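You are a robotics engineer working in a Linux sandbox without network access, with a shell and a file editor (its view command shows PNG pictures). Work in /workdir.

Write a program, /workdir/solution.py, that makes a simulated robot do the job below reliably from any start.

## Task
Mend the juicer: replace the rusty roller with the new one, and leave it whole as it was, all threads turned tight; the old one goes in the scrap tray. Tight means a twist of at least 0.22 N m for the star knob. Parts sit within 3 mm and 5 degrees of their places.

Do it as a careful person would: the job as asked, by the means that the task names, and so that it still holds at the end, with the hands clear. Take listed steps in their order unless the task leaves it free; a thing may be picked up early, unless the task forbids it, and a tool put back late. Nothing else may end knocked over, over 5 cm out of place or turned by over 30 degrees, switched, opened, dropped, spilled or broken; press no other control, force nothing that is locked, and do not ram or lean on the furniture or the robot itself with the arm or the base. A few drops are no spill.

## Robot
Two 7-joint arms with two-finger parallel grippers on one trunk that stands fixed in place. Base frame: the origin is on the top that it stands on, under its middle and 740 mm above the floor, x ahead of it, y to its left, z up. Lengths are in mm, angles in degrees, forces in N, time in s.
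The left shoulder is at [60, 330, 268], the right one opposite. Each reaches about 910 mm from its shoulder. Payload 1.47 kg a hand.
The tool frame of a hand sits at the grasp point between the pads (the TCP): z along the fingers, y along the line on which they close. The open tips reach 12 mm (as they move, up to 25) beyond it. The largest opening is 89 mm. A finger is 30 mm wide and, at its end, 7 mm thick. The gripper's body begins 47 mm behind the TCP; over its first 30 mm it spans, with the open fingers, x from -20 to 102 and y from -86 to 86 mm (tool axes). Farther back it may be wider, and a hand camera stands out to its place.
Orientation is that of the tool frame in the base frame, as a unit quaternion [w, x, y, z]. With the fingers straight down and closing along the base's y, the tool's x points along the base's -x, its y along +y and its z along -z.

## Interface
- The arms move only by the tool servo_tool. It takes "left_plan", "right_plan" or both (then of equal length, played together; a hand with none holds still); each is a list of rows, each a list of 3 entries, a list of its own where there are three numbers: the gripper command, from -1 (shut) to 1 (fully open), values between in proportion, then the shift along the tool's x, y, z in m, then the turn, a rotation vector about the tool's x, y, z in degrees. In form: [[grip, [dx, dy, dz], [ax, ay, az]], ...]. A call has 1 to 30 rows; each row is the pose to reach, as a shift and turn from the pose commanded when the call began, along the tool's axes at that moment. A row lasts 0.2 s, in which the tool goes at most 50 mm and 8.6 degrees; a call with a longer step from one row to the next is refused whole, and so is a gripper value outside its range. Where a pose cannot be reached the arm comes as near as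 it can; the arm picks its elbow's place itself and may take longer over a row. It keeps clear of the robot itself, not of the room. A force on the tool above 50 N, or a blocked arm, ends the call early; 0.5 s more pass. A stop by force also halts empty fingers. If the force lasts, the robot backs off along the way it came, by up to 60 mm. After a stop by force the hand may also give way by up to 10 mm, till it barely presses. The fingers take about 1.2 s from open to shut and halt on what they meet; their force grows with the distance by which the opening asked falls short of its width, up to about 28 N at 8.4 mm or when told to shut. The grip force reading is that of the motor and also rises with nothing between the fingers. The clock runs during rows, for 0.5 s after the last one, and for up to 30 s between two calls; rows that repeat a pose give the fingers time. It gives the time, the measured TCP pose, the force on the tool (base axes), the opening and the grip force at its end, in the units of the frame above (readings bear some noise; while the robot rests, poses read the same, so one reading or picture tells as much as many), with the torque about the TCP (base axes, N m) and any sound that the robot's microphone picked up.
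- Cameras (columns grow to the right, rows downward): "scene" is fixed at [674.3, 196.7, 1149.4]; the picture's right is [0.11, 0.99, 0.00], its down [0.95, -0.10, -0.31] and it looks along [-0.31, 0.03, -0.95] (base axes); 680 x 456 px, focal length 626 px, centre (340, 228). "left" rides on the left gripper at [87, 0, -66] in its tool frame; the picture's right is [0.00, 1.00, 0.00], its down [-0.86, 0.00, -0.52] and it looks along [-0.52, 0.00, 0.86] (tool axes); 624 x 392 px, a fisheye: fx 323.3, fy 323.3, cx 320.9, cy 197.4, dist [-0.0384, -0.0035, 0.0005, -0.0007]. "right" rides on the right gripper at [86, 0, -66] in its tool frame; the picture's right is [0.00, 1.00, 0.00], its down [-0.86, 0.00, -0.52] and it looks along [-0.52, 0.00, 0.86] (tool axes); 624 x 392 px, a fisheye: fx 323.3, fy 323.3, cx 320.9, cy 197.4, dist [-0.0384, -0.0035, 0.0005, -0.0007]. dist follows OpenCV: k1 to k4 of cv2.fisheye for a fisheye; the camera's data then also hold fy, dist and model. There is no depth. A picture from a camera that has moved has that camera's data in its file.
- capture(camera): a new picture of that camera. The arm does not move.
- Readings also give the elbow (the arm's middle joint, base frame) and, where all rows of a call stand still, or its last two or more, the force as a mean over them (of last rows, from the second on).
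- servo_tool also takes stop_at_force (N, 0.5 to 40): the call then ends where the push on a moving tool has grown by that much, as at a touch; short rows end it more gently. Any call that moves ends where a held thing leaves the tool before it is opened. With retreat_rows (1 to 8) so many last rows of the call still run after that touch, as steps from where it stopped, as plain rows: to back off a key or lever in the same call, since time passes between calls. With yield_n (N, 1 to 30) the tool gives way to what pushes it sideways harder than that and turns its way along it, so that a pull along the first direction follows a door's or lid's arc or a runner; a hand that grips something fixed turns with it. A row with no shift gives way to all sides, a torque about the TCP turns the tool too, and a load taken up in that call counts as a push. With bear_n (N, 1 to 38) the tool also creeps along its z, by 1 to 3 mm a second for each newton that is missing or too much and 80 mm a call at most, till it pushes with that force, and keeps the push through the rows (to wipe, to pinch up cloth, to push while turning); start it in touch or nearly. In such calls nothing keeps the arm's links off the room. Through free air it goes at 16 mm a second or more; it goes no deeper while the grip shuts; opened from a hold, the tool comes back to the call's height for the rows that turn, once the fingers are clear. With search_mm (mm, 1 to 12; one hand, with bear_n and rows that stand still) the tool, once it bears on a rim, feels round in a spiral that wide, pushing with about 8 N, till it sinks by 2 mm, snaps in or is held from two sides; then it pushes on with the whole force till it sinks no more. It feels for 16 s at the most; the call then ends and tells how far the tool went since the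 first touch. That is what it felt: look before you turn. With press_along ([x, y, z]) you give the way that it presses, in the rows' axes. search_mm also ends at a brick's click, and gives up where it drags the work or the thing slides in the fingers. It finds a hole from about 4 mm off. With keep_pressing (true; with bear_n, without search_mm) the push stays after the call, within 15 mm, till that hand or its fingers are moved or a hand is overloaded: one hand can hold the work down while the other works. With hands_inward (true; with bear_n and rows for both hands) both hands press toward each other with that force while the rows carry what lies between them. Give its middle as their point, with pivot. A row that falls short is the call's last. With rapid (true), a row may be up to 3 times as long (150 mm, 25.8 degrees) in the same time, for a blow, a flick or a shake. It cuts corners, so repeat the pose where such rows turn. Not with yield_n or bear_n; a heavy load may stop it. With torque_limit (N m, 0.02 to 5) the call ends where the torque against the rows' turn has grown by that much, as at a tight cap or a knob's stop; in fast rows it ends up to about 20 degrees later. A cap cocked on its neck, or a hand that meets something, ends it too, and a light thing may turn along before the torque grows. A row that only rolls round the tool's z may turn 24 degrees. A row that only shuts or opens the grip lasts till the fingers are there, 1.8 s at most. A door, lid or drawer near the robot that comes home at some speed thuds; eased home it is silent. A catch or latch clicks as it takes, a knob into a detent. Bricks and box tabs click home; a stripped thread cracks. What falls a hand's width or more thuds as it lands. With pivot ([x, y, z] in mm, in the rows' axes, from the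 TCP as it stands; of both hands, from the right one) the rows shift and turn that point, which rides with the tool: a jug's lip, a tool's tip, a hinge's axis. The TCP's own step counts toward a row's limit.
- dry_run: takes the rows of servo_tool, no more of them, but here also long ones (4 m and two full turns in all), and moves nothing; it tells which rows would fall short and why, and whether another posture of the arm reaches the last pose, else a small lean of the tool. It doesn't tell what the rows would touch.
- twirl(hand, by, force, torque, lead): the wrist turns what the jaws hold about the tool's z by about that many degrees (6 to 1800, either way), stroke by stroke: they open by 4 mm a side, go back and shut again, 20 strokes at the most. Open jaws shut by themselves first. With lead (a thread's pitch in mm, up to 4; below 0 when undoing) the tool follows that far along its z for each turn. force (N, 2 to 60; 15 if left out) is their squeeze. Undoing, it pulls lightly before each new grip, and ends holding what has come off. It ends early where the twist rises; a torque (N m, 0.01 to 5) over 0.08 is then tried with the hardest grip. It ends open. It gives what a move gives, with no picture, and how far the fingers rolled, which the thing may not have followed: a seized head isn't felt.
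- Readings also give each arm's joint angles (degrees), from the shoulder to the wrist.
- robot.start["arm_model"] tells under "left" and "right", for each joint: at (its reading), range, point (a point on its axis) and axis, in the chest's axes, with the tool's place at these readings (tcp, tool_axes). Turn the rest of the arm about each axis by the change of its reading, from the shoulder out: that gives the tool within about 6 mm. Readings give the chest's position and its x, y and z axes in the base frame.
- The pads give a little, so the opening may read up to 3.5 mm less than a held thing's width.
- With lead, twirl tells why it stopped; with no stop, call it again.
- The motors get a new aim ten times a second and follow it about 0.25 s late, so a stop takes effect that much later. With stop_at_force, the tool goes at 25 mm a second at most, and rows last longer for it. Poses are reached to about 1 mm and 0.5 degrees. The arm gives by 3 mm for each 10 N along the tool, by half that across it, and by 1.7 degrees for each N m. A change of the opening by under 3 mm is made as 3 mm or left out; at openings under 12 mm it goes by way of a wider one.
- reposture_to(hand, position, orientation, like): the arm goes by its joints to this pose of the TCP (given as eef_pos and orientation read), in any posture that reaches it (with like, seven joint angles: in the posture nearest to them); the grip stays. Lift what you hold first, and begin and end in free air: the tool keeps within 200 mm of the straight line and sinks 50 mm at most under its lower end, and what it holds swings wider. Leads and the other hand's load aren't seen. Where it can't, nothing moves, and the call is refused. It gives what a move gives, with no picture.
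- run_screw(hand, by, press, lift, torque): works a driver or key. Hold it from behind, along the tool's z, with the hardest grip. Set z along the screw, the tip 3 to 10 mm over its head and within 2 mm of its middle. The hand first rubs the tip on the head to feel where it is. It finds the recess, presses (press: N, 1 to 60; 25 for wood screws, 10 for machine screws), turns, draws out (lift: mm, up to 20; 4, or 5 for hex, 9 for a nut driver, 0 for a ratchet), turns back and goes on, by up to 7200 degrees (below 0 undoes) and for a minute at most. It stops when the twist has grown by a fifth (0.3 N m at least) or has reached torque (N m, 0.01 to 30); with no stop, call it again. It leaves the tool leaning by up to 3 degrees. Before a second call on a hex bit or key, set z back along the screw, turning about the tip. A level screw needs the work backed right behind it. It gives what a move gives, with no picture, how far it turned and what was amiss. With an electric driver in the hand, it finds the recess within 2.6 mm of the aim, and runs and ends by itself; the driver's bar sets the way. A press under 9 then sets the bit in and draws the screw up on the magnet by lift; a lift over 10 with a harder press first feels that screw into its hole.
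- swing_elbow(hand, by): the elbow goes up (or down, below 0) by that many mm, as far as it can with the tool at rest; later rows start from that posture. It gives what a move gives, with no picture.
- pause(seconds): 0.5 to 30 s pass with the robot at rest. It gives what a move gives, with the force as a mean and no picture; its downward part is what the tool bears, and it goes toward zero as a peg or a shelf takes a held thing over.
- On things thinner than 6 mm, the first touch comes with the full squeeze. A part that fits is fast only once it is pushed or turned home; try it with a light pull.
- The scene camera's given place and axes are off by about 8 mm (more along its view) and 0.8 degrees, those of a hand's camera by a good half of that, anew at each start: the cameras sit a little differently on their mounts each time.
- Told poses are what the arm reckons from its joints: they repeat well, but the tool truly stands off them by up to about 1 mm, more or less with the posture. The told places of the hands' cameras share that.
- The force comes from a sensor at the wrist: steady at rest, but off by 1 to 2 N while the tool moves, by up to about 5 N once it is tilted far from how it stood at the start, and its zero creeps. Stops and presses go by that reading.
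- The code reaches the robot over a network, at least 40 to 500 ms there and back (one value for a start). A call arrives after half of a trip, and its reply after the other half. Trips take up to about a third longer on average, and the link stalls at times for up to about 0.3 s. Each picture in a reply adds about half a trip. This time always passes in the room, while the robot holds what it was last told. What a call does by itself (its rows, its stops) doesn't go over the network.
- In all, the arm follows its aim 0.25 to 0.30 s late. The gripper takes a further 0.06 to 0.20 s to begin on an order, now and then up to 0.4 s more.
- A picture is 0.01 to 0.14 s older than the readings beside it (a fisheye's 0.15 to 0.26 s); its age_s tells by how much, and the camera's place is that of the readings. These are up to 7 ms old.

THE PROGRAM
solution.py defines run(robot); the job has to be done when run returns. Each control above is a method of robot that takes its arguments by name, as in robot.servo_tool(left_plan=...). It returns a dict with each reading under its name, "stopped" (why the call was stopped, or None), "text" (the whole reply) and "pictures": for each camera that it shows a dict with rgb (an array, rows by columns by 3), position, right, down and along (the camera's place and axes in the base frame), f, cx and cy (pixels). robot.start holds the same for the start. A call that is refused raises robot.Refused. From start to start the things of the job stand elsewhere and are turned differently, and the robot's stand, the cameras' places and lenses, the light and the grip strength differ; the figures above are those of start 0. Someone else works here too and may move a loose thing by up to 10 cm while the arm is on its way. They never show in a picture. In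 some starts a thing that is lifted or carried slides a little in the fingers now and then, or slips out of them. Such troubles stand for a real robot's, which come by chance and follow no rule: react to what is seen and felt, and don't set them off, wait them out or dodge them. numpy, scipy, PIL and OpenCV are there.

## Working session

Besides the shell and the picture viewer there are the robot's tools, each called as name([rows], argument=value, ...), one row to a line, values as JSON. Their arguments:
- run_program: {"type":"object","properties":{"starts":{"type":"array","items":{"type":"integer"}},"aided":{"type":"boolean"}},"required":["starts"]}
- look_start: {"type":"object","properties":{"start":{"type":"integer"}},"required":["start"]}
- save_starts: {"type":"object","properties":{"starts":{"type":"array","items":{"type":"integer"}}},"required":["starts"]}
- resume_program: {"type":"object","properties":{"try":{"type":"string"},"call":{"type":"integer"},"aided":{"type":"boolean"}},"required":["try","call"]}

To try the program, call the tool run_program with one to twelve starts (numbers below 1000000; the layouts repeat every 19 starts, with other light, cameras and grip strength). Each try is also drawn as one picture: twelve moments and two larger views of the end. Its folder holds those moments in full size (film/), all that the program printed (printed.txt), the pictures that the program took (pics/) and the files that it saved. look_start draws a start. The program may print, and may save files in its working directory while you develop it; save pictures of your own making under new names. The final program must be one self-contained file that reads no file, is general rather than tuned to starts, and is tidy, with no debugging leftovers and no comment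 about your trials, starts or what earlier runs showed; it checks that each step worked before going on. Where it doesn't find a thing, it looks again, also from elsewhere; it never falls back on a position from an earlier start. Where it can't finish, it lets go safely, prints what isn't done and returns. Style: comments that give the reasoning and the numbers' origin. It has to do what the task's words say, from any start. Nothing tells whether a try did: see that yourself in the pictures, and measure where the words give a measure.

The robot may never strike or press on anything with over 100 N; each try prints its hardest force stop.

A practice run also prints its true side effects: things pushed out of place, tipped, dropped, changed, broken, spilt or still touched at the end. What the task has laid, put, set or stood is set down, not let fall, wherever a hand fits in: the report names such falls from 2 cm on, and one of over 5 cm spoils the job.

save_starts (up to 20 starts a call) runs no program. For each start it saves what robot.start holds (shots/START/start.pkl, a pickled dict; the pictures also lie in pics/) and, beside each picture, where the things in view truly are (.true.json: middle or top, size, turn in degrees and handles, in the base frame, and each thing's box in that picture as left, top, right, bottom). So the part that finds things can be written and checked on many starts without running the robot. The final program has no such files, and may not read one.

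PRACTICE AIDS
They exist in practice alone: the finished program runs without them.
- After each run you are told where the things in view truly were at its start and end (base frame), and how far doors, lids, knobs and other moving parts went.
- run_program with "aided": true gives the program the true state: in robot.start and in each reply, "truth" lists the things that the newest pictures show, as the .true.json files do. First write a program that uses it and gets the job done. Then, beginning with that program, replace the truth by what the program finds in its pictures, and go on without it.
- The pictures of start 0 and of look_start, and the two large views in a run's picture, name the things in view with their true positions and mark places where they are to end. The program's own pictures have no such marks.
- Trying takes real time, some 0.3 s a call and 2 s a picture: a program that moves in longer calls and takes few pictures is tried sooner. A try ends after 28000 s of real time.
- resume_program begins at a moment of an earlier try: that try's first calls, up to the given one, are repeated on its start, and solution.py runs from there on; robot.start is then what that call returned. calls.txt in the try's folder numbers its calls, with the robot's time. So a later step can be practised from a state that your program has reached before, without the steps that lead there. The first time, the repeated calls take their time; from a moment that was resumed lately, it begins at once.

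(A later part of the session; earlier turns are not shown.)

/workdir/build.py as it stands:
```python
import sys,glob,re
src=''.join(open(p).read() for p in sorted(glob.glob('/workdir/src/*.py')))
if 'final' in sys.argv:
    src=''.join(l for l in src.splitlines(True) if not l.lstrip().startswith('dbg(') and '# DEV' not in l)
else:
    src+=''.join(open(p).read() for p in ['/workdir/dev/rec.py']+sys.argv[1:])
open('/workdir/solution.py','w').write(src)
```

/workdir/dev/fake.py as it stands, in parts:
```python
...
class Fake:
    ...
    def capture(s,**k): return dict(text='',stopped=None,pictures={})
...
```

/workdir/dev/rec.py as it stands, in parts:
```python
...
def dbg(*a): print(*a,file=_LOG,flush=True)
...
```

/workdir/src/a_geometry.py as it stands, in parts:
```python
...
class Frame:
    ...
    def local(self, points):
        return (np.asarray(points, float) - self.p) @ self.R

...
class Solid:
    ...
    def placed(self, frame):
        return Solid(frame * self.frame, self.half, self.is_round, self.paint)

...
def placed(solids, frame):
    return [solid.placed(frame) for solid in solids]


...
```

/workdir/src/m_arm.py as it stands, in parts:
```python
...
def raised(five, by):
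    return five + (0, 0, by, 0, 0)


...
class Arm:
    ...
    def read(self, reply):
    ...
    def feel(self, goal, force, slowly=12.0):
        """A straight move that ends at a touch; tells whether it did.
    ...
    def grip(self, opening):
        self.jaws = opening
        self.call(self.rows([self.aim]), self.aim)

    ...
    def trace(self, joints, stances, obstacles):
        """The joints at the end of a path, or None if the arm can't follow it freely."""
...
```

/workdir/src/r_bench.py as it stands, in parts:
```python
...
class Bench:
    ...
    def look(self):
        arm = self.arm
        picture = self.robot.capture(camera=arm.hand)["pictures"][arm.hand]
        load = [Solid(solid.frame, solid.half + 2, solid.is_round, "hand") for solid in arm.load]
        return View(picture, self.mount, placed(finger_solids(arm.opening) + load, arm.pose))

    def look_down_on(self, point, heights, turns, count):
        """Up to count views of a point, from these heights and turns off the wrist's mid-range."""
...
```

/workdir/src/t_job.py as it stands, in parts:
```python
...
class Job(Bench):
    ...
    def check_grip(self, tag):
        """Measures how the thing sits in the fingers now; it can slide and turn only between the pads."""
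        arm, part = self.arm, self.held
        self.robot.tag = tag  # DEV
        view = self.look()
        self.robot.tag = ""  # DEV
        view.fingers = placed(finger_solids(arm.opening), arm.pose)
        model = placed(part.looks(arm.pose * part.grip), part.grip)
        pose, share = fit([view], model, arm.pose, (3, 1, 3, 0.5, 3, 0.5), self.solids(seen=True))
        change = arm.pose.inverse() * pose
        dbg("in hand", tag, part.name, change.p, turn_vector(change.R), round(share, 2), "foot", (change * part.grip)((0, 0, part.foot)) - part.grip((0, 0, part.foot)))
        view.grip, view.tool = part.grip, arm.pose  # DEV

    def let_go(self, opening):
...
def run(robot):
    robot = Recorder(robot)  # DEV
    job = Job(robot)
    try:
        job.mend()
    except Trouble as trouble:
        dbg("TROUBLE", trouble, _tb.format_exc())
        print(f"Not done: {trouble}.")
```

```bash
cd /workdir && cut -c1-230 runs/013_start13/trace.txt | grep -v 'survey/\|capture\|unscrew/grip\|unscrew/move\|unscrew/roll' | tail -32; echo;  cut -c1-230 runs/013_start4/trace.txt | grep -v 'survey/\|capture\|unscrew/grip\|unscrew/move\|unscrew/roll' | sed -e 's/ q=\[.*\]//' -e "s/mend\///" | sed -n '12,200p'
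```

```text
stroke -270 0 1350 pull -5.409999999999999 rose 1.1999999999999886
stroke -270 0 1620 pull -9.959999999999999 rose 1.4000000000000057
stroke -270 0 1890 pull -6.75 rose 1.0999999999999943
stroke -270 0 2160 pull -0.56 rose 3.3999999999999773
grip star knob [-0.5  -0.09 30.  ] [ 0.01 -0.   -1.  ]
in hand gripped star knob [-0.87  0.1  -0.43] [-0.02  0.13  0.01] 0.59 foot [-0.8   0.11 -0.43]
  #67 t=167.6 mend/unscrew/lift/feel l n=7 {'stop_at_force': 18.0} p=[369.9 313.9 196.3] h=131.8 ti=0.1 F=[-0.19 -0.22 -0.03] T=[ 0.05 -0.01  0.  ] op=34.1 gf=27.4 q=[-19 -32  20 150  12  61 124]
  #69 t=172.1 unscrew/park/travel/move l n=18  p=[283.2 423.4 167.9] h=22.8 ti=0.3 F=[ 0.1 -0.2  0.1] T=[0.04 0.02 0.  ] op=0.0 gf=14.4 q=[ -4 -48 -18 164 -15  63  13] STOP stopped in row 16 (left hand): the held thing SOUND heard
TROUBLE the thing slipped out of the fingers Traceback (most recent call last):
  File "solution.py", line 1542, in run
    job.mend()
    ~~~~~~~~^^
  File "solution.py", line 1510, in mend
    self.unscrew(knob)
    ~~~~~~~~~~~~^^^^^^
  File "solution.py", line 1366, in unscrew
    self.park()
    ~~~~~~~~~^^
  File "solution.py", line 1301, in park
    if arm.travel(raised(goal, 130), obstacles, [goal]):
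       ~~~~~~~~~~^^^^^^^^^^^^^^^^^^^^^^^^^^^^^^^^^^^^^^
  File "solution.py", line 832, in travel
    self.move(*found[0][1:], step=30.0 if self.load else 45.0)
    ~~~~~~~~~^^^^^^^^^^^^^^^^^^^^^^^^^^^^^^^^^^^^^^^^^^^^^^^^^
  File "solution.py", line 663, in move
    stopped = self.play(stances)
  File "solution.py", line 650, in play
    stopped = self.call(self.rows(part), part[-1], **options)
  File "solution.py", line 642, in call
    raise Lost("the thing slipped out of the fingers")
<run_path>.Lost: the thing slipped out of the fingers


stroke -135 135 270 pull -5.59 rose 1.5999999999999943
stroke -270 0 540 pull -7.119999999999999 rose 1.4000000000000057
stroke -270 0 810 pull -5.34 rose 1.1999999999999886
stroke -270 0 1080 pull -5.1499999999999995 rose 1.0999999999999943
stroke -270 0 1350 pull -7.65 rose 0.9000000000000057
stroke -270 0 1620 pull -5.65 rose 1.3000000000000114
stroke -270 0 1890 pull -5.359999999999999 rose 0.9000000000000057
stroke -270 0 2160 pull -0.45 rose 4.900000000000006
grip star knob [ 0.17  0.44 30.  ] [ 0.  0. -1.]
in hand gripped star knob [-0.05 -0.07 -0.35] [ 0.01 -1.44 -0.01] 0.45 foot [-0.81 -0.08 -0.35]
  #68 t=163.4 unscrew/lift/feel r n=7 {'stop_at_force': 18.0} p=[ 252.1 -265.9  195.9] h=153.7 ti=0.0 F=[-0.1   0.24 -0.52] T=[-0.02  0.    0.  ] op=34.1 gf=27.7
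  #70 t=168.7 unscrew/park/travel/move r n=20  p=[ 367.9 -155.4  160.5] h=29.5 ti=0.1 F=[ 0.   0.3 -0.5] T=[-0.04  0.   -0.01] op=33.7 gf=28.2
in hand park star knob [ 1.8  -0.23 -0.  ] [ 0.03  0.27 -0.01] 0.38 foot [ 1.95 -0.24 -0.01]
  #72 t=174.0 unscrew/park/feel r n=20 {'stop_at_force': 4.0} p=[ 368.1 -155.3   62. ] h=29.5 ti=0.1 F=[ 0.   0.2 -0.3] T=[-0.02  0.01  0.01] op=33.7 gf=27.4
  #73 t=176.9 unscrew/park/feel r n=14 {'stop_at_force': 4.0} p=[ 368.3 -155.2   31.7] h=29.5 ti=0.1 F=[0.2 0.2 0.7] T=[-0.05  0.03  0.01] op=33.7 gf=28.0 STOP stopped in row 10 (right hand): t
  #74 t=178.1 unscrew/park/let_go/grip r n=1  p=[ 368.3 -155.2   31.7] h=29.5 ti=0.1 F=[0.05 0.26 0.02] T=[-0.05  0.02  0.  ] op=48.4 gf=0.2
  #75 t=181.5 unscrew/park/lift/feel r n=13 {'stop_at_force': 18.0} p=[ 368.  -155.2   86.6] h=29.5 ti=0.1 F=[-0.12  0.29 -0.02] T=[-0.04 -0.02  0.  ] op=48.4 gf=0.1
locate star knob 1 [0.67, 0.68] (array([-79.27, 161.04,   0.  ]), array([0., 0., 1.]), 61.6) 0.7
  #78 t=185.4 unscrew/reach_for/travel/move r n=11  p=[ 370. -385.  216.] h=-10.0 ti=-0.1 F=[0.1 0.3 0.1] T=[-0.04  0.02  0.  ] op=48.4 gf=0.1
locate star knob 1 [0.92] (array([ 83.92,   0.14, 131.  ]), array([0., 0., 1.]), 0.2) 0.2
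  #80 t=188.4 unscrew/reach_for/feel r n=8 {'stop_at_force': 5.0} p=[ 370.4 -384.   189. ] h=-9.9 ti=-0.1 F=[ 0.06  0.25 -0.02] T=[-0.02  0.02  0.01] op=48.4 gf=0.0
locate star knob 1 [0.83] (array([ 84.17,   0.07, 131.  ]), array([0., 0., 1.]), -0.1) 0.3
  #82 t=191.4 unscrew/reach_for/feel r n=8 {'stop_at_force': 5.0} p=[ 370.9 -384.5  161.2] h=-9.9 ti=-0.1 F=[-0.05  0.34 -0.03] T=[-0.06  0.    0.  ] op=48.4 gf=0.0
stroke -135 135 270 pull -9.15 rose 0.9000000000000057
stroke -270 0 540 pull -8.799999999999999 rose 1.0999999999999943
stroke -270 0 810 pull -5.3100000000000005 rose 1.3999999999999773
stroke -270 0 1080 pull -8.86 rose 1.1999999999999886
stroke -270 0 1350 pull -6.6000000000000005 rose 1.3000000000000114
stroke -270 0 1620 pull -7.37 rose 1.4000000000000057
stroke -270 0 1890 pull -8.11 rose 1.1999999999999886
stroke -270 0 2160 pull -0.53 rose 3.9000000000000057
grip star knob [ 0.16  0.41 30.  ] [-0. -0. -1.]
in hand gripped star knob [-0.04  0.07 -0.35] [-0.01 -0.18 -0.  ] 0.33 foot [-0.13  0.07 -0.35]
  #114 t=285.0 unscrew/lift/feel r n=7 {'stop_at_force': 18.0} p=[ 371.  -384.7  196.3] h=124.9 ti=-0.1 F=[-0.25  0.21 -0.43] T=[-0.03 -0.02 -0.01] op=33.7 gf=27.7
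  #116 t=290.4 unscrew/park/travel/move r n=20  p=[ 273.8 -475.3  196.5] h=-28.0 ti=-0.1 F=[-0.1  0.  -0.5] T=[-0.01  0.01  0.  ] op=33.7 gf=28.1
  #117 t=292.3 unscrew/park/travel/move r n=5  p=[ 269.3 -480.5  159.8] h=-35.7 ti=-0.0 F=[-0.1  0.4 -0.3] T=[-0.05  0.   -0.01] op=33.7 gf=28.1
in hand park star knob [-0.08 -0.96  0.42] [ 0.09 -0.44 -0.01] 0.44 foot [-0.3  -1.01  0.43]
  #119 t=297.7 unscrew/park/feel r n=20 {'stop_at_force': 4.0} p=[ 268.7 -480.    61.5] h=-35.7 ti=-0.0 F=[-0.2  0.2 -0.2] T=[-0.02 -0.01  0.  ] op=33.7 gf=28.0
  #120 t=300.8 unscrew/park/feel r n=14 {'stop_at_force': 4.0} p=[ 269.1 -480.6   29.9] h=-35.7 ti=-0.1 F=[-0.1  0.3  0.5] T=[-0.04  0.02  0.  ] op=33.7 gf=27.9 STOP stopped in row 11 (right ha
  #121 t=302.2 unscrew/park/let_go/grip r n=1  p=[ 269.1 -480.6   29.9] h=-35.7 ti=-0.1 F=[-0.1   0.39  0.11] T=[-0.03  0.    0.  ] op=48.4 gf=0.1
  #122 t=305.6 unscrew/park/lift/feel r n=13 {'stop_at_force': 18.0} p=[ 269.3 -480.5   85.1] h=-35.7 ti=-0.0 F=[-0.23  0.23 -0.04] T=[-0.02 -0.02  0.  ] op=48.4 gf=0.0
locate star knob 1 [0.64, 0.67] (array([  80.44, -139.61,    0.  ]), array([0., 0., 1.]), 21.2) 0.8
  #125 t=309.4 lift_plate/reach_for/travel/move r n=10  p=[ 316.8 -319.2  226.1] h=-45.1 ti=-0.2 F=[-0.3  0.  -0.3] T=[ 0.01 -0.04  0.  ] op=36.3 gf=0.0
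locate cheek plate 1 [0.81] (array([ -0.12,  -0.02, 123.  ]), array([0., 0., 1.]), -0.1) 0.1
  #127 t=312.3 lift_plate/reach_for/feel r n=8 {'stop_at_force': 5.0} p=[ 315.6 -320.5  199.6] h=-45.0 ti=0.4 F=[-0.08  0.17 -0.03] T=[-0.02 -0.03  0.  ] op=36.3 gf=0.1
locate cheek plate 1 [0.8] (array([  0.03,  -0.04, 123.  ]), array([0., 0., 1.]), -0.1) 0.2
  #129 t=315.1 lift_plate/reach_for/feel r n=8 {'stop_at_force': 5.0} p=[ 316.5 -320.4  171.6] h=-45.0 ti=0.4 F=[-0.14  0.24  0.04] T=[-0.05 -0.01 -0.02] op=36.3 gf=0.1
  #130 t=316.8 lift_plate/close_on/grip r n=1  p=[ 316.6 -320.4  171.7] h=-45.0 ti=0.4 F=[-0.22  0.26  0.18] T=[-0.02 -0.05  0.01] op=14.1 gf=27.7
grip cheek plate [-0.55  6.89 48.71] [ 0.01  0.   -1.  ]
in hand gripped cheek plate [-0.11 -0.42 -0.07] [-0.44 -0.03 -0.07] 0.86 foot [-0.13 -0.05 -0.13]
  #132 t=319.8 lift_plate/lift/feel r n=9 {'stop_at_force': 18.0} p=[ 315.6 -320.2  206.8] h=-45.0 ti=0.4 F=[-0.14  0.27 -4.19] T=[-0.03 -0.01 -0.01] op=14.1 gf=28.1
  #134 t=325.6 lift_plate/park/travel/move r n=19  p=[ 372.5 -660.1  179.1] h=-45.0 ti=0.4 F=[ 0.   0.3 -4.2] T=[-0.03  0.01 -0.01] op=14.1 gf=28.1
in hand park cheek plate [ 0.23 -0.67 -0.06] [-0.3  -0.01 -0.05] 0.86 foot [ 0.23 -0.42 -0.09]
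  #136 t=330.9 lift_plate/park/feel r n=20 {'stop_at_force': 4.0} p=[ 373.6 -659.8   81. ] h=-45.0 ti=0.4 F=[-0.1  0.2 -4.1] T=[-0.03 -0.01  0.  ] op=14.1 gf=27.7
  #137 t=333.9 lift_plate/park/feel r n=14 {'stop_at_force': 4.0} p=[ 374.1 -660.4   49.3] h=-45.0 ti=0.4 F=[-0.4  0.5 -2.8] T=[-0.06 -0.1   0.01] op=14.1 gf=28.4 STOP stopped in row 11 (right 
  #138 t=335.3 lift_plate/park/let_go/grip r n=1  p=[ 374.  -659.4   49.3] h=-45.0 ti=0.4 F=[-0.08  0.27 -0.44] T=[-0.02  0.   -0.01] op=35.2 gf=0.0
  #139 t=338.7 lift_plate/park/lift/feel r n=13 {'stop_at_force': 18.0} p=[ 373.5 -660.   104.4] h=-45.0 ti=0.5 F=[-0.11  0.21 -0.06] T=[0.   0.01 0.  ] op=35.2 gf=0.0
locate cheek plate 1 [0.81, 0.45, 0.81] (array([ 280.74, -199.32,    0.  ]), array([0., 0., 1.]), -0.1) 0.6
  #142 t=342.8 scrap/reach_for/travel/move r n=12  p=[ 316.6 -350.6  194.7] h=-74.9 ti=0.4 F=[-0.1 -0.1  0. ] T=[ 0.03  0.   -0.01] op=56.3 gf=0.0
locate rusty roller 1 [0.99] (array([ 23.54, -13.52,  82.  ]), array([0., 0., 1.]), 45.0) 0.1
  #144 t=346.0 scrap/reach_for/feel r n=10 {'stop_at_force': 5.0} p=[ 317.7 -351.1  155.1] h=-74.9 ti=0.1 F=[-0.13  0.03  0.  ] T=[ 0.   -0.02 -0.01] op=56.3 gf=0.1
locate rusty roller 1 [0.99] (array([ 23.57, -13.82,  82.06]), array([0., 0., 1.]), 45.0) 0.3
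  #146 t=349.2 scrap/reach_for/feel r n=10 {'stop_at_force': 5.0} p=[ 317.6 -351.2  114.7] h=-74.9 ti=0.1 F=[-0.13  0.04  0.07] T=[-0.02  0.02  0.  ] op=56.3 gf=0.1
  #147 t=351.3 scrap/close_on/grip r n=1  p=[ 317.8 -351.3  114.9] h=-74.9 ti=0.1 F=[-0.18 -0.06  0.36] T=[-0.05 -0.05  0.01] op=43.6 gf=27.5
grip rusty roller [ 0.35 -0.42 32.84] [ 0. -0. -1.]
in hand gripped rusty roller [ 0.11 -0.03 -0.7 ] [ 0.   -0.04 -0.  ] 0.99 foot [ 0.05 -0.04 -0.7 ]
  #149 t=356.6 scrap/lift/feel r n=20 {'stop_at_force': 18.0} p=[ 317.6 -351.7  214.8] h=-74.9 ti=0.1 F=[ 0.  -0.1 -4.6] T=[ 0.02  0.01 -0.01] op=43.6 gf=27.4
  #150 t=359.2 scrap/lift/feel r n=9 {'stop_at_force': 18.0} p=[ 317.4 -351.3  249.9] h=-74.9 ti=0.1 F=[-0.09  0.11 -4.92] T=[-0.02  0.01  0.  ] op=43.6 gf=27.6
  #152 t=364.3 lay_in_tray/look_down_on/travel/move r n=20  p=[ 147.6 -102.   270.3] h=68.8 ti=0.1 F=[-0.1  0.4 -4.9] T=[-0.03  0.01  0.  ] op=43.6 gf=28.1
  #153 t=365.3 lay_in_tray/look_down_on/travel/move r n=1  p=[ 147.5 -102.9  269.9] h=68.7 ti=0.1 F=[-0.03  0.16 -5.03] T=[-0.01  0.04  0.  ] op=43.6 gf=27.5
locate scrap tray 1 [0.67, 0.67, 0.54, 0.44] (array([-259.18,   17.64,    0.  ]), array([0., 0., 1.]), 0.0) 3.7
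in hand tray rusty roller [0.15 0.48 0.1 ] [-0.14  0.25  0.  ] 1.0 foot [0.55 0.72 0.1 ]
  #157 t=371.4 scrap/lay_in_tray/travel/move r n=18  p=[ 131.7 -123.8  147.5] h=145.1 ti=30.2 F=[-0.4  0.3 -5.2] T=[-0.06 -0.08 -0.01] op=43.6 gf=27.9
  #158 t=375.6 scrap/lay_in_tray/feel r n=20 {'stop_at_force': 4.0} p=[ 131.5 -122.9   87.8] h=145.1 ti=30.2 F=[-0.3  0.2 -5.2] T=[-0.04 -0.06 -0.01] op=43.6 gf=27.9 STOP stopped in row 
tray touch -0.32051219657364527 -169.99619952651148
  #159 t=380.4 scrap/lay_in_tray r n=20 {'stop_at_force': 20} p=[ 165.9 -145.8   49.5] h=145.1 ti=30.2 F=[ 1.5 -0.8  1.7] T=[ 0.11  0.15 -0.01] op=43.1 gf=26.6
  #160 t=382.0 scrap/lay_in_tray r n=4 {'stop_at_force': 20} p=[ 166.6 -146.1   43.1] h=145.2 ti=30.3 F=[-4.1 -1.6 15.4] T=[-0.04  0.09 -0.16] op=43.1 gf=26.6
swung None [-4.1 -1.6 15.4]
  #161 t=384.3 scrap/lay_in_tray/let_go/grip r n=1  p=[ 165.4 -146.7   43.5] h=145.2 ti=30.3 F=[-0.22  0.29 -0.87] T=[-0.03  0.    0.  ] op=58.1 gf=0.0
  #162 t=389.1 scrap/lay_in_tray/lift/feel r n=20 {'stop_at_force': 18.0} p=[ 165.9 -147.   128.3] h=145.2 ti=30.3 F=[-0.33  0.24 -0.31] T=[-0.01  0.02  0.  ] op=58.1 gf=0.1
locate rusty roller 1 [0.87] (array([-251.66,   19.37,   26.  ]), array([-0.98, -0.19,  0.  ]), -135.0) 7.7
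  #165 t=394.8 fit_new_roller/reach_for/travel/move r n=20  p=[ 462.  -301.4  175.5] h=9.9 ti=1.7 F=[-0.1  0.1 -0.1] T=[ 0.   -0.01 -0.01] op=71.9 gf=0.1
  #166 t=396.2 fit_new_roller/reach_for/travel/move r n=3  p=[ 478.1 -310.7  175.4] h=2.7 ti=0.2 F=[-0.1  0.1 -0.1] T=[0. 0. 0.] op=71.9 gf=0.0
locate new roller 1 [0.67, 0.67, 0.17, 0.0, 0.09, 0.11, 0.3, 0.15] (array([106.76, 128.58,  62.39]), array([0., 0., 1.]), 45.0) 0.8
  #168 t=399.8 fit_new_roller/reach_for/feel r n=10 {'stop_at_force': 5.0} p=[ 478.  -309.9  135.7] h=2.7 ti=0.2 F=[-0.21  0.07 -0.13] T=[ 0.   -0.03 -0.01] op=71.9 gf=0.1
locate new roller 1 [0.63, 0.62, 0.23, 0.0, 0.0, 0.08, 0.19, 0.13] (array([106.96, 129.08,  63.01]), array([0., 0., 1.]), 45.0) 0.8
  #170 t=403.4 fit_new_roller/reach_for/feel r n=10 {'stop_at_force': 5.0} p=[ 478.4 -309.2   96.7] h=2.7 ti=0.2 F=[-0.08  0.12 -0.03] T=[-0.02 -0.01 -0.01] op=71.9 gf=0.0
  #171 t=405.5 fit_new_roller/close_on/grip r n=1  p=[ 478.4 -309.2   96.8] h=2.7 ti=0.2 F=[-0.17  0.09  0.11] T=[-0.01 -0.01  0.  ] op=44.0 gf=27.5
grip new roller [-0.1   0.33 33.79] [ 0. -0. -1.]
in hand gripped new roller [ 0.67 -0.98 -0.27] [-0.24 -0.16 -0.  ] 0.49 foot [ 0.41 -0.58 -0.28]
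  #173 t=408.8 fit_new_roller/lift/feel r n=10 {'stop_at_force': 18.0} p=[ 478.6 -309.2  136.8] h=2.7 ti=0.2 F=[-0.2   0.09 -4.98] T=[-0.02 -0.01 -0.01] op=44.0 gf=27.9
  #175 t=413.2 fit_new_roller/insert/travel/move r n=16  p=[ 318.7 -350.9  251.1] h=-74.9 ti=0.2 F=[ 0.1  0.2 -5. ] T=[-0.02  0.02  0.  ] op=44.0 gf=27.6
in hand insert new roller [-0.17 -1.18 -0.27] [-0.24 -0.2  -0.  ] 0.72 foot [-0.49 -0.77 -0.28]
  #177 t=418.6 fit_new_roller/insert/feel r n=20 {'stop_at_force': 5.0} p=[ 318.8 -351.4  153.4] h=-74.9 ti=0.2 F=[-0.1 -0.1 -4.7] T=[0.02 0.01 0.  ] op=44.0 gf=27.7
  #178 t=420.2 fit_new_roller/insert/feel r n=4 {'stop_at_force': 5.0} p=[ 318.6 -351.6  144. ] h=-74.9 ti=0.2 F=[ 0.03  0.11 -4.83] T=[-0.02 -0.02 -0.01] op=44.0 gf=27.2
entry miss [-0.26 -0.19 28.15]
in hand entry new roller [-0.14 -1.04 -0.29] [-0.43 -0.3  -0.  ] 0.75 foot [-0.65 -0.32 -0.3 ]
  #180 t=424.2 fit_new_roller/insert/feel r n=15 {'stop_at_force': 7.0} p=[ 318.7 -351.6  117. ] h=-74.9 ti=0.2 F=[-0.8  0.1 -3. ] T=[-0.02  0.   -0.01] op=44.0 gf=27.1 STOP stopped in row 14 (
depth [-0.16 -0.19  1.15]
  #181 t=425.6 fit_new_roller/let_go/grip r n=1  p=[ 318.9 -351.6  117.1] h=-74.9 ti=0.2 F=[-0.53  0.08 -0.7 ] T=[-0.02 -0.01 -0.01] op=53.7 gf=0.1
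  #182 t=430.0 fit_new_roller/lift/feel r n=18 {'stop_at_force': 18.0} p=[ 319.  -351.7  197.4] h=-74.9 ti=0.2 F=[-0.07  0.14 -0.1 ] T=[ 0.    0.02 -0.01] op=53.7 gf=0.1
locate new roller 1 [0.37] (array([ 23.65, -13.42,  82.11]), array([0., 0., 1.]), 45.0) 0.4
  #185 t=434.0 refit_plate/reach_for/travel/move r n=12  p=[ 374.  -660.5  103.8] h=-45.0 ti=-0.1 F=[-0.1  0.1  0.1] T=[0. 0. 0.] op=35.6 gf=0.1
locate cheek plate 1 [0.82, 0.47, 0.82] (array([ 280.92, -199.02,    0.  ]), array([0., 0., 1.]), -0.1) 0.3
  #187 t=437.1 refit_plate/reach_for/feel r n=8 {'stop_at_force': 5.0} p=[ 374.3 -659.9   76.7] h=-45.0 ti=-0.1 F=[-0.18  0.05  0.  ] T=[ 0.   -0.02 -0.01] op=35.6 gf=0.0
locate cheek plate 1 [0.82, 0.45, 0.83] (array([ 280.88, -199.15,    0.  ]), array([0., 0., 1.]), -0.2) 0.1
  #189 t=440.0 refit_plate/reach_for/feel r n=8 {'stop_at_force': 5.0} p=[ 374.5 -659.7   49. ] h=-45.0 ti=-0.1 F=[-0.16 -0.03 -0.01] T=[ 0.01 -0.03  0.01] op=35.6 gf=0.1
  #190 t=441.6 refit_plate/close_on/grip r n=1  p=[ 374.3 -660.    49.1] h=-45.0 ti=-0.1 F=[-0.32 -0.08  0.11] T=[0.16 0.05 0.09] op=14.1 gf=27.5
grip cheek plate [-0.18  6.66 49.11] [-0.  0. -1.]
in hand gripped cheek plate [ 0.22 -0.61 -0.57] [-0.18  0.01 -0.12] 0.88 foot [ 0.25 -0.45 -0.59]
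  #192 t=444.5 refit_plate/lift/feel r n=8 {'stop_at_force': 18.0} p=[ 374.  -659.6   79. ] h=-45.0 ti=-0.1 F=[-0.21  0.14 -4.34] T=[-0.01  0.01 -0.01] op=14.1 gf=28.0
  #194 t=449.6 refit_plate/insert/travel/move r n=19  p=[ 316.2 -320.5  216.4] h=-45.0 ti=-0.1 F=[ 0.   0.1 -4.3] T=[-0.01  0.01  0.  ] op=14.1 gf=27.7
in hand insert cheek plate [ 0.11 -0.23  4.56] [-0.32 -0.15 -0.13] 0.91 foot [-0.01  0.04  4.52]
  #196 t=452.0 refit_plate/insert/feel r n=6 {'stop_at_force': 5.0} p=[ 316.8 -320.8  197.6] h=-45.0 ti=-0.1 F=[-0.05  0.13 -4.43] T=[-0.01 -0.02 -0.01] op=14.1 gf=27.8
entry miss [ 0.37 -0.16 25.49]
in hand entry cheek plate [-0.04 -0.65  4.45] [-0.3  -0.2  -0.13] 0.89 foot [-0.2  -0.39  4.41]
  #198 t=455.5 refit_plate/insert/feel r n=14 {'stop_at_force': 7.0} p=[ 316.9 -320.7  176.8] h=-45.0 ti=-0.1 F=[-0.2 -0.3 -1.7] T=[0.02 0.08 0.01] op=14.1 gf=28.1 STOP stopped in row 11 (right
depth [ 0.47 -0.06  4.69]
  #199 t=472.9 refit_plate/insert r n=3 {'bear_n': 12, 'search_mm': 5} p=[ 317.  -321.5  175.9] h=-44.2 ti=-1.2 F=[-0.01  0.    3.42] T=[ 0.14 -0.01 -0.27] op=14.1 gf=28.0
searched None [ 0.57 -0.86  3.79]
  #200 t=474.2 refit_plate/insert/feel r n=6 {'stop_at_force': 7.0} p=[ 316.7 -321.6  175.9] h=-44.5 ti=-1.2 F=[-0.6  4.5 -0.6] T=[-0.01 -0.07 -0.16] op=14.1 gf=28.1 STOP stopped in row 3 (righ
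depth [ 0.27 -0.96  3.79]
TROUBLE the cheek plate did not go into its place Traceback (most recent call last):
  File "solution.py", line 1542, in run
    job.mend()
    ~~~~~~~~^^
  File "solution.py", line 1514, in mend
    self.refit_plate()
    ~~~~~~~~~~~~~~~~^^
  File "solution.py", line 1501, in refit_plate
    self.insert(plate.home.p, [self.heading_for(plate.home.yaw)], 45, 21)
    ~~~~~~~~~~~^^^^^^^^^^^^^^^^^^^^^^^^^^^^^^^^^^^^^^^^^^^^^^^^^^^^^^^^^^
  File "solution.py", line 1338, in insert
    raise Trouble(f"the {part.name} did not go into its place")
<run_path>.Trouble: the cheek plate did not go into its place
```

```bash
cd /workdir && python3 - <<'E'
p='src/t_job.py'; s=open(p).read()
s=s.replace("arm.pose, (3, 1, 3, 0.5, 3, 0.5), self","arm.pose, (1, 0.5, 5, 0.5, 2, 0.5), self")
s=s.replace('''        view.grip, view.tool = part.grip, arm.pose  # DEV
''','''        if share > 0.25:
            part.grip = change * part.grip
            arm.load = placed(part.model, part.grip)
        dbg_held(self.robot, arm, part)  # DEV
''')
s=s.replace('''        dbg("TROUBLE", trouble, _tb.format_exc())
''','''        dbg("TROUBLE", trouble, [f.name for f in _tb.extract_tb(trouble.__traceback__)])
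        dbg_after(job)  # DEV
''')
open(p,'w').write(s)
E
cat >> dev/rec.py <<'E'
def dbg_held(robot,arm,part):
    if not robot.start.get('truth'): return
    mid={'star knob':(0,0,14),'cheek plate':(0,6.5,22)}.get(part.name,(0,0,0)); est=arm.pose(part.grip(mid))
    T=[t for t in robot.truth if 'centre' in t]
    t=min(T,key=lambda t:np.linalg.norm(t['centre']-est))
    dbg('   truth in tool',arm.pose.local(t['centre']),'tilt',t['tilt'],'est',part.grip(mid),'axis',part.grip.R[:,2])
def dbg_after(job):
    try:
        job.held,job.arm.load=None,[]
        job.robot.pause(seconds=3); job.arm.feel(raised(job.arm.at,60),10,0); job.robot.tag='after'
        job.look(); job.look_down_on(job.arm.pose.p,(300,),(0,40,-40),2); job.robot.capture(camera='scene')
        if job.robot.start.get('truth'):
            for t in job.robot.truth:
                if 'centre' in t: dbg('   end',t['name'],job.juicer.local(t['centre']).round(),t['tilt'])
    except Trouble as e: dbg('after',e)
E
cat > dev/tr.sh <<'E'
#!/bin/bash
# tr.sh RUN [pattern to keep]: condensed trace
cut -c1-${W:-250} /workdir/runs/$1/trace.txt | grep -v 'survey/\|capture\|unscrew/grip\|unscrew/move\|unscrew/roll' | sed -e 's/ q=\[[^]]*\]//' -e "s/mend\///" -e "s/{'stop_at_force': \([0-9.]*\)}/f\1/" -e 's/array//g' -e 's/stopped in row \([0-9]*\) ([a-z]* hand)/\1/' | tr -s ' '
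E
chmod +x dev/tr.sh; python3 build.py
```

```text
(no output)
```

run_program(starts=[0,1,2,3,4,6,10,14], aided=true)

```text
start 0: the program ran to its end; ended at 387 s after 172 calls; force stops 0; side effects: none; picture: runs/014_start0/film.png
truly, at the start (base frame, mm): roller middle [354.0, 250.0, 82.0], turned 45.0 degrees; roller middle [591.0, 459.0, 62.0], turned 37.0 degrees; roller middle [341.0, 295.0, 82.0], turned 45.0 degrees; green cheek plate middle [356.0, 280.0, 145.0], turned 45.0 degrees; star knob middle [301.0, 216.0, 145.0], turned 45.0 degrees; star knob middle [420.0, 335.0, 145.0], turned 45.0 degrees; rusty roller middle [387.0, 283.0, 82.0], turned 45.0 degrees; cane scrap top [163.0, 106.0, 4.0], turned 45.0 degrees; leaflet middle [232.0, 577.0, 133.0], turned 35.0 degrees
truly, at the end (base frame, mm): roller middle [354.0, 250.0, 82.0], turned 45.0 degrees; roller middle [591.0, 459.0, 62.0], turned 37.0 degrees; roller middle [341.0, 295.0, 82.0], turned 45.0 degrees; green cheek plate middle [289.0, -50.0, 22.0], turned 48.0 degrees; star knob middle [404.0, 118.0, 14.0], turned -2.0 degrees; star knob middle [517.0, 232.0, 14.0], turned -95.0 degrees; rusty roller middle [186.0, 25.0, 22.0], turned 126.0 degrees; cane scrap top [159.0, 111.0, 4.0], turned 42.0 degrees; scrap tray middle [159.0, 111.0, 18.0], turned 42.0 degrees
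Not done: the thing slipped out of the fingers.

start 1: the program ran to its end; ended at 864 s after 344 calls; force stops 0; side effects: none; picture: runs/014_start1/film.png
truly, at the start (base frame, mm): roller middle [247.0, 281.0, 82.0], turned -135.0 degrees; roller middle [-17.0, 216.0, 62.0], turned -91.0 degrees; roller middle [259.0, 235.0, 82.0], turned -135.0 degrees; green cheek plate middle [245.0, 250.0, 145.0], turned -135.0 degrees; star knob middle [300.0, 314.0, 145.0], turned -135.0 degrees; star knob middle [181.0, 195.0, 145.0], turned -135.0 degrees; rusty roller middle [214.0, 248.0, 82.0], turned -135.0 degrees; cane scrap top [438.0, 424.0, 4.0], turned -135.0 degrees; leaflet middle [492.0, 93.0, 133.0], turned -140.0 degrees; scrap tray middle [438.0, 424.0, 18.0], turned -135.0 degrees
truly, at the end (base frame, mm): roller middle [248.0, 281.0, 82.0], turned -134.0 degrees; roller middle [213.0, 248.0, 82.0], turned 49.0 degrees; roller middle [260.0, 235.0, 82.0], turned -133.0 degrees; green cheek plate middle [245.0, 250.0, 145.0], turned -135.0 degrees; star knob middle [300.0, 314.0, 145.0], turned 79.0 degrees; star knob middle [181.0, 195.0, 145.0], turned -5.0 degrees; rusty roller middle [432.0, 420.0, 26.0], turned 135.0 degrees; cane scrap top [439.0, 425.0, 4.0], turned -135.0 degrees; leaflet middle [492.0, 93.0, 133.0], turned -140.0 degrees; scrap tray middle [439.0, 425.0, 18.0], turned -135.0 degrees

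start 2: the program ran to its end; ended at 699 s after 332 calls; force stops 0; side effects: none; picture: runs/014_start2/film.png
truly, at the start (base frame, mm): roller middle [318.0, 281.0, 82.0], turned -135.0 degrees; roller middle [105.0, 10.0, 62.0], turned 22.0 degrees; roller middle [330.0, 236.0, 82.0], turned -135.0 degrees; green cheek plate middle [316.0, 250.0, 145.0], turned -135.0 degrees; star knob middle [370.0, 314.0, 145.0], turned -135.0 degrees; star knob middle [252.0, 195.0, 145.0], turned -135.0 degrees; rusty roller middle [285.0, 248.0, 82.0], turned -135.0 degrees; cane scrap top [509.0, 424.0, 4.0], turned -135.0 degrees; leaflet middle [540.0, 47.0, 133.0], turned -132.0 degrees; scrap tray middle [509.0, 424.0, 18.0], turned -135.0 degrees
truly, at the end (base frame, mm): roller middle [318.0, 281.0, 82.0], turned -135.0 degrees; roller middle [285.0, 248.0, 82.0], turned 180.0 degrees; roller middle [330.0, 236.0, 82.0], turned -135.0 degrees; green cheek plate middle [316.0, 250.0, 145.0], turned -135.0 degrees; star knob middle [370.0, 314.0, 145.0], turned 79.0 degrees; star knob middle [252.0, 195.0, 145.0], turned 73.0 degrees; rusty roller middle [503.0, 420.0, 26.0], turned -45.0 degrees; cane scrap top [510.0, 425.0, 4.0], turned -135.0 degrees; leaflet middle [540.0, 47.0, 133.0], turned -132.0 degrees; scrap tray middle [510.0, 425.0, 18.0], turned -135.0 degrees

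start 3: the program ran to its end; ended at 361 s after 164 calls; force stops 0; side effects: cane roller worn is still touched; picture: runs/014_start3/film.png
truly, at the start (base frame, mm): roller middle [318.0, 285.0, 82.0], turned 45.0 degrees; roller middle [178.0, 429.0, 62.0], turned -94.0 degrees; roller middle [306.0, 330.0, 82.0], turned 45.0 degrees; green cheek plate middle [321.0, 316.0, 145.0], turned 45.0 degrees; star knob middle [266.0, 252.0, 145.0], turned 45.0 degrees; star knob middle [385.0, 371.0, 145.0], turned 45.0 degrees; rusty roller middle [352.0, 318.0, 82.0], turned 45.0 degrees; cane scrap top [127.0, 141.0, 4.0], turned 45.0 degrees
truly, at the end (base frame, mm): roller middle [318.0, 285.0, 82.0], turned 45.0 degrees; roller middle [178.0, 429.0, 62.0], turned -94.0 degrees; roller middle [306.0, 330.0, 82.0], turned 45.0 degrees; green cheek plate middle [249.0, -10.0, 22.0], turned 45.0 degrees; star knob middle [368.0, 155.0, 14.0], turned -96.0 degrees; star knob middle [481.0, 267.0, 14.0], turned -103.0 degrees; rusty roller middle [159.0, 89.0, 267.0], turned -1.0 degrees; cane scrap top [127.0, 141.0, 4.0], turned 45.0 degrees; scrap tray middle [127.0, 141.0, 18.0], turned 45.0 degrees
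Not done: the scrap tray is out of reach.

start 4: the program ran to its end; ended at 752 s after 328 calls; force stops 0; side effects: none; picture: runs/014_start4/film.png
truly, at the start (base frame, mm): roller middle [285.0, -318.0, 82.0], turned -45.0 degrees; roller middle [478.0, -310.0, 62.0], turned -65.0 degrees; roller middle [330.0, -306.0, 82.0], turned -45.0 degrees; green cheek plate middle [316.0, -321.0, 145.0], turned -45.0 degrees; star knob middle [252.0, -266.0, 145.0], turned -45.0 degrees; star knob middle [370.0, -385.0, 145.0], turned -45.0 degrees; rusty roller middle [318.0, -352.0, 82.0], turned -45.0 degrees; cane scrap top [141.0, -127.0, 4.0], turned -45.0 degrees; leaflet middle [625.0, -125.0, 133.0], turned -54.0 degrees; scrap tray middle [141.0, -127.0, 18.0], turned -45.0 degrees
truly, at the end (base frame, mm): roller middle [284.0, -318.0, 82.0], turned -45.0 degrees; roller middle [318.0, -352.0, 82.0], turned -142.0 degrees; roller middle [330.0, -306.0, 82.0], turned -45.0 degrees; green cheek plate middle [315.0, -321.0, 145.0], turned -45.0 degrees; star knob middle [252.0, -266.0, 145.0], turned 175.0 degrees; star knob middle [370.0, -385.0, 145.0], turned 170.0 degrees; rusty roller middle [146.0, -134.0, 26.0], turned -124.0 degrees; cane scrap top [141.0, -127.0, 4.0], turned -45.0 degrees; scrap tray middle [141.0, -127.0, 18.0], turned -45.0 degrees; leaflet middle [625.0, -125.0, 133.0], turned -54.0 degrees

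start 6: the program ran to its end; ended at 321 s after 146 calls; force stops 0; side effects: none; picture: runs/014_start6/film.png
truly, at the start (base frame, mm): roller middle [285.0, -318.0, 82.0], turned -45.0 degrees; roller middle [396.0, -570.0, 62.0], turned -64.0 degrees; roller middle [330.0, -306.0, 82.0], turned -45.0 degrees; green cheek plate middle [316.0, -321.0, 145.0], turned -45.0 degrees; star knob middle [252.0, -266.0, 145.0], turned -45.0 degrees; star knob middle [370.0, -385.0, 145.0], turned -45.0 degrees; rusty roller middle [318.0, -352.0, 82.0], turned -45.0 degrees; cane scrap top [141.0, -127.0, 4.0], turned -45.0 degrees; leaflet middle [611.0, -148.0, 133.0], turned -28.0 degrees
truly, at the end (base frame, mm): roller middle [284.0, -318.0, 82.0], turned -45.0 degrees; roller middle [396.0, -570.0, 62.0], turned -64.0 degrees; roller middle [330.0, -306.0, 82.0], turned -45.0 degrees; green cheek plate middle [301.0, 118.0, 22.0], turned -45.0 degrees; star knob middle [297.0, -86.0, 14.0], turned -145.0 degrees; star knob middle [255.0, -468.0, 14.0], turned 158.0 degrees; rusty roller middle [318.0, -352.0, 82.0], turned -45.0 degrees; cane scrap top [141.0, -127.0, 4.0], turned -45.0 degrees; scrap tray middle [141.0, -127.0, 18.0], turned -45.0 degrees; leaflet middle [611.0, -148.0, 133.0], turned -28.0 degrees
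Not done: the fingers did not shut on the rusty roller.

start 10: the program ran to its end; ended at 343 s after 142 calls; force stops 0; side effects: cane cheek is still touched; picture: runs/014_start10/film.png
truly, at the start (base frame, mm): roller middle [285.0, -318.0, 82.0], turned -45.0 degrees; roller middle [505.0, -612.0, 62.0], turned 166.0 degrees; roller middle [330.0, -306.0, 82.0], turned -45.0 degrees; green cheek plate middle [316.0, -321.0, 145.0], turned -45.0 degrees; star knob middle [252.0, -266.0, 145.0], turned -45.0 degrees; star knob middle [370.0, -385.0, 145.0], turned -45.0 degrees; rusty roller middle [318.0, -352.0, 82.0], turned -45.0 degrees; cane scrap top [141.0, -127.0, 4.0], turned -45.0 degrees; leaflet middle [492.0, -91.0, 133.0], turned -41.0 degrees; scrap tray middle [141.0, -127.0, 18.0], turned -45.0 degrees
truly, at the end (base frame, mm): roller middle [285.0, -318.0, 82.0], turned -45.0 degrees; roller middle [505.0, -612.0, 62.0], turned 166.0 degrees; roller middle [330.0, -306.0, 82.0], turned -45.0 degrees; green cheek plate middle [335.0, -304.0, 272.0], turned 42.0 degrees; star knob middle [254.0, -467.0, 14.0], turned 134.0 degrees; star knob middle [339.0, -552.0, 14.0], turned 155.0 degrees; rusty roller middle [318.0, -352.0, 82.0], turned -45.0 degrees; cane scrap top [141.0, -127.0, 4.0], turned -45.0 degrees; leaflet middle [492.0, -91.0, 133.0], turned -41.0 degrees; scrap tray middle [141.0, -127.0, 18.0], turned -45.0 degrees
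Not done: there is no room to put the cheek plate down.

start 14: the program ran to its end; ended at 529 s after 227 calls; force stops 0; side effects: none; picture: runs/014_start14/film.png
truly, at the start (base frame, mm): roller middle [285.0, -318.0, 82.0], turned -45.0 degrees; roller middle [210.0, -416.0, 62.0], turned -98.0 degrees; roller middle [330.0, -306.0, 82.0], turned -45.0 degrees; green cheek plate middle [316.0, -321.0, 145.0], turned -45.0 degrees; star knob middle [252.0, -266.0, 145.0], turned -45.0 degrees; star knob middle [370.0, -385.0, 145.0], turned -45.0 degrees; rusty roller middle [318.0, -352.0, 82.0], turned -45.0 degrees; cane scrap top [141.0, -127.0, 4.0], turned -45.0 degrees; leaflet middle [516.0, -65.0, 133.0], turned -27.0 degrees
truly, at the end (base frame, mm): roller middle [284.0, -318.0, 82.0], turned -45.0 degrees; roller middle [318.0, -352.0, 82.0], turned 97.0 degrees; roller middle [330.0, -306.0, 82.0], turned -45.0 degrees; green cheek plate middle [316.0, -321.0, 145.0], turned -45.0 degrees; star knob middle [428.0, -301.0, 14.0], turned -170.0 degrees; star knob middle [325.0, -538.0, 14.0], turned 157.0 degrees; rusty roller middle [145.0, -134.0, 26.0], turned -125.0 degrees; cane scrap top [141.0, -127.0, 4.0], turned -45.0 degrees; leaflet middle [516.0, -65.0, 133.0], turned -27.0 degrees; scrap tray middle [141.0, -127.0, 18.0], turned -45.0 degrees
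Not done: the fingers did not shut on the star knob.
```

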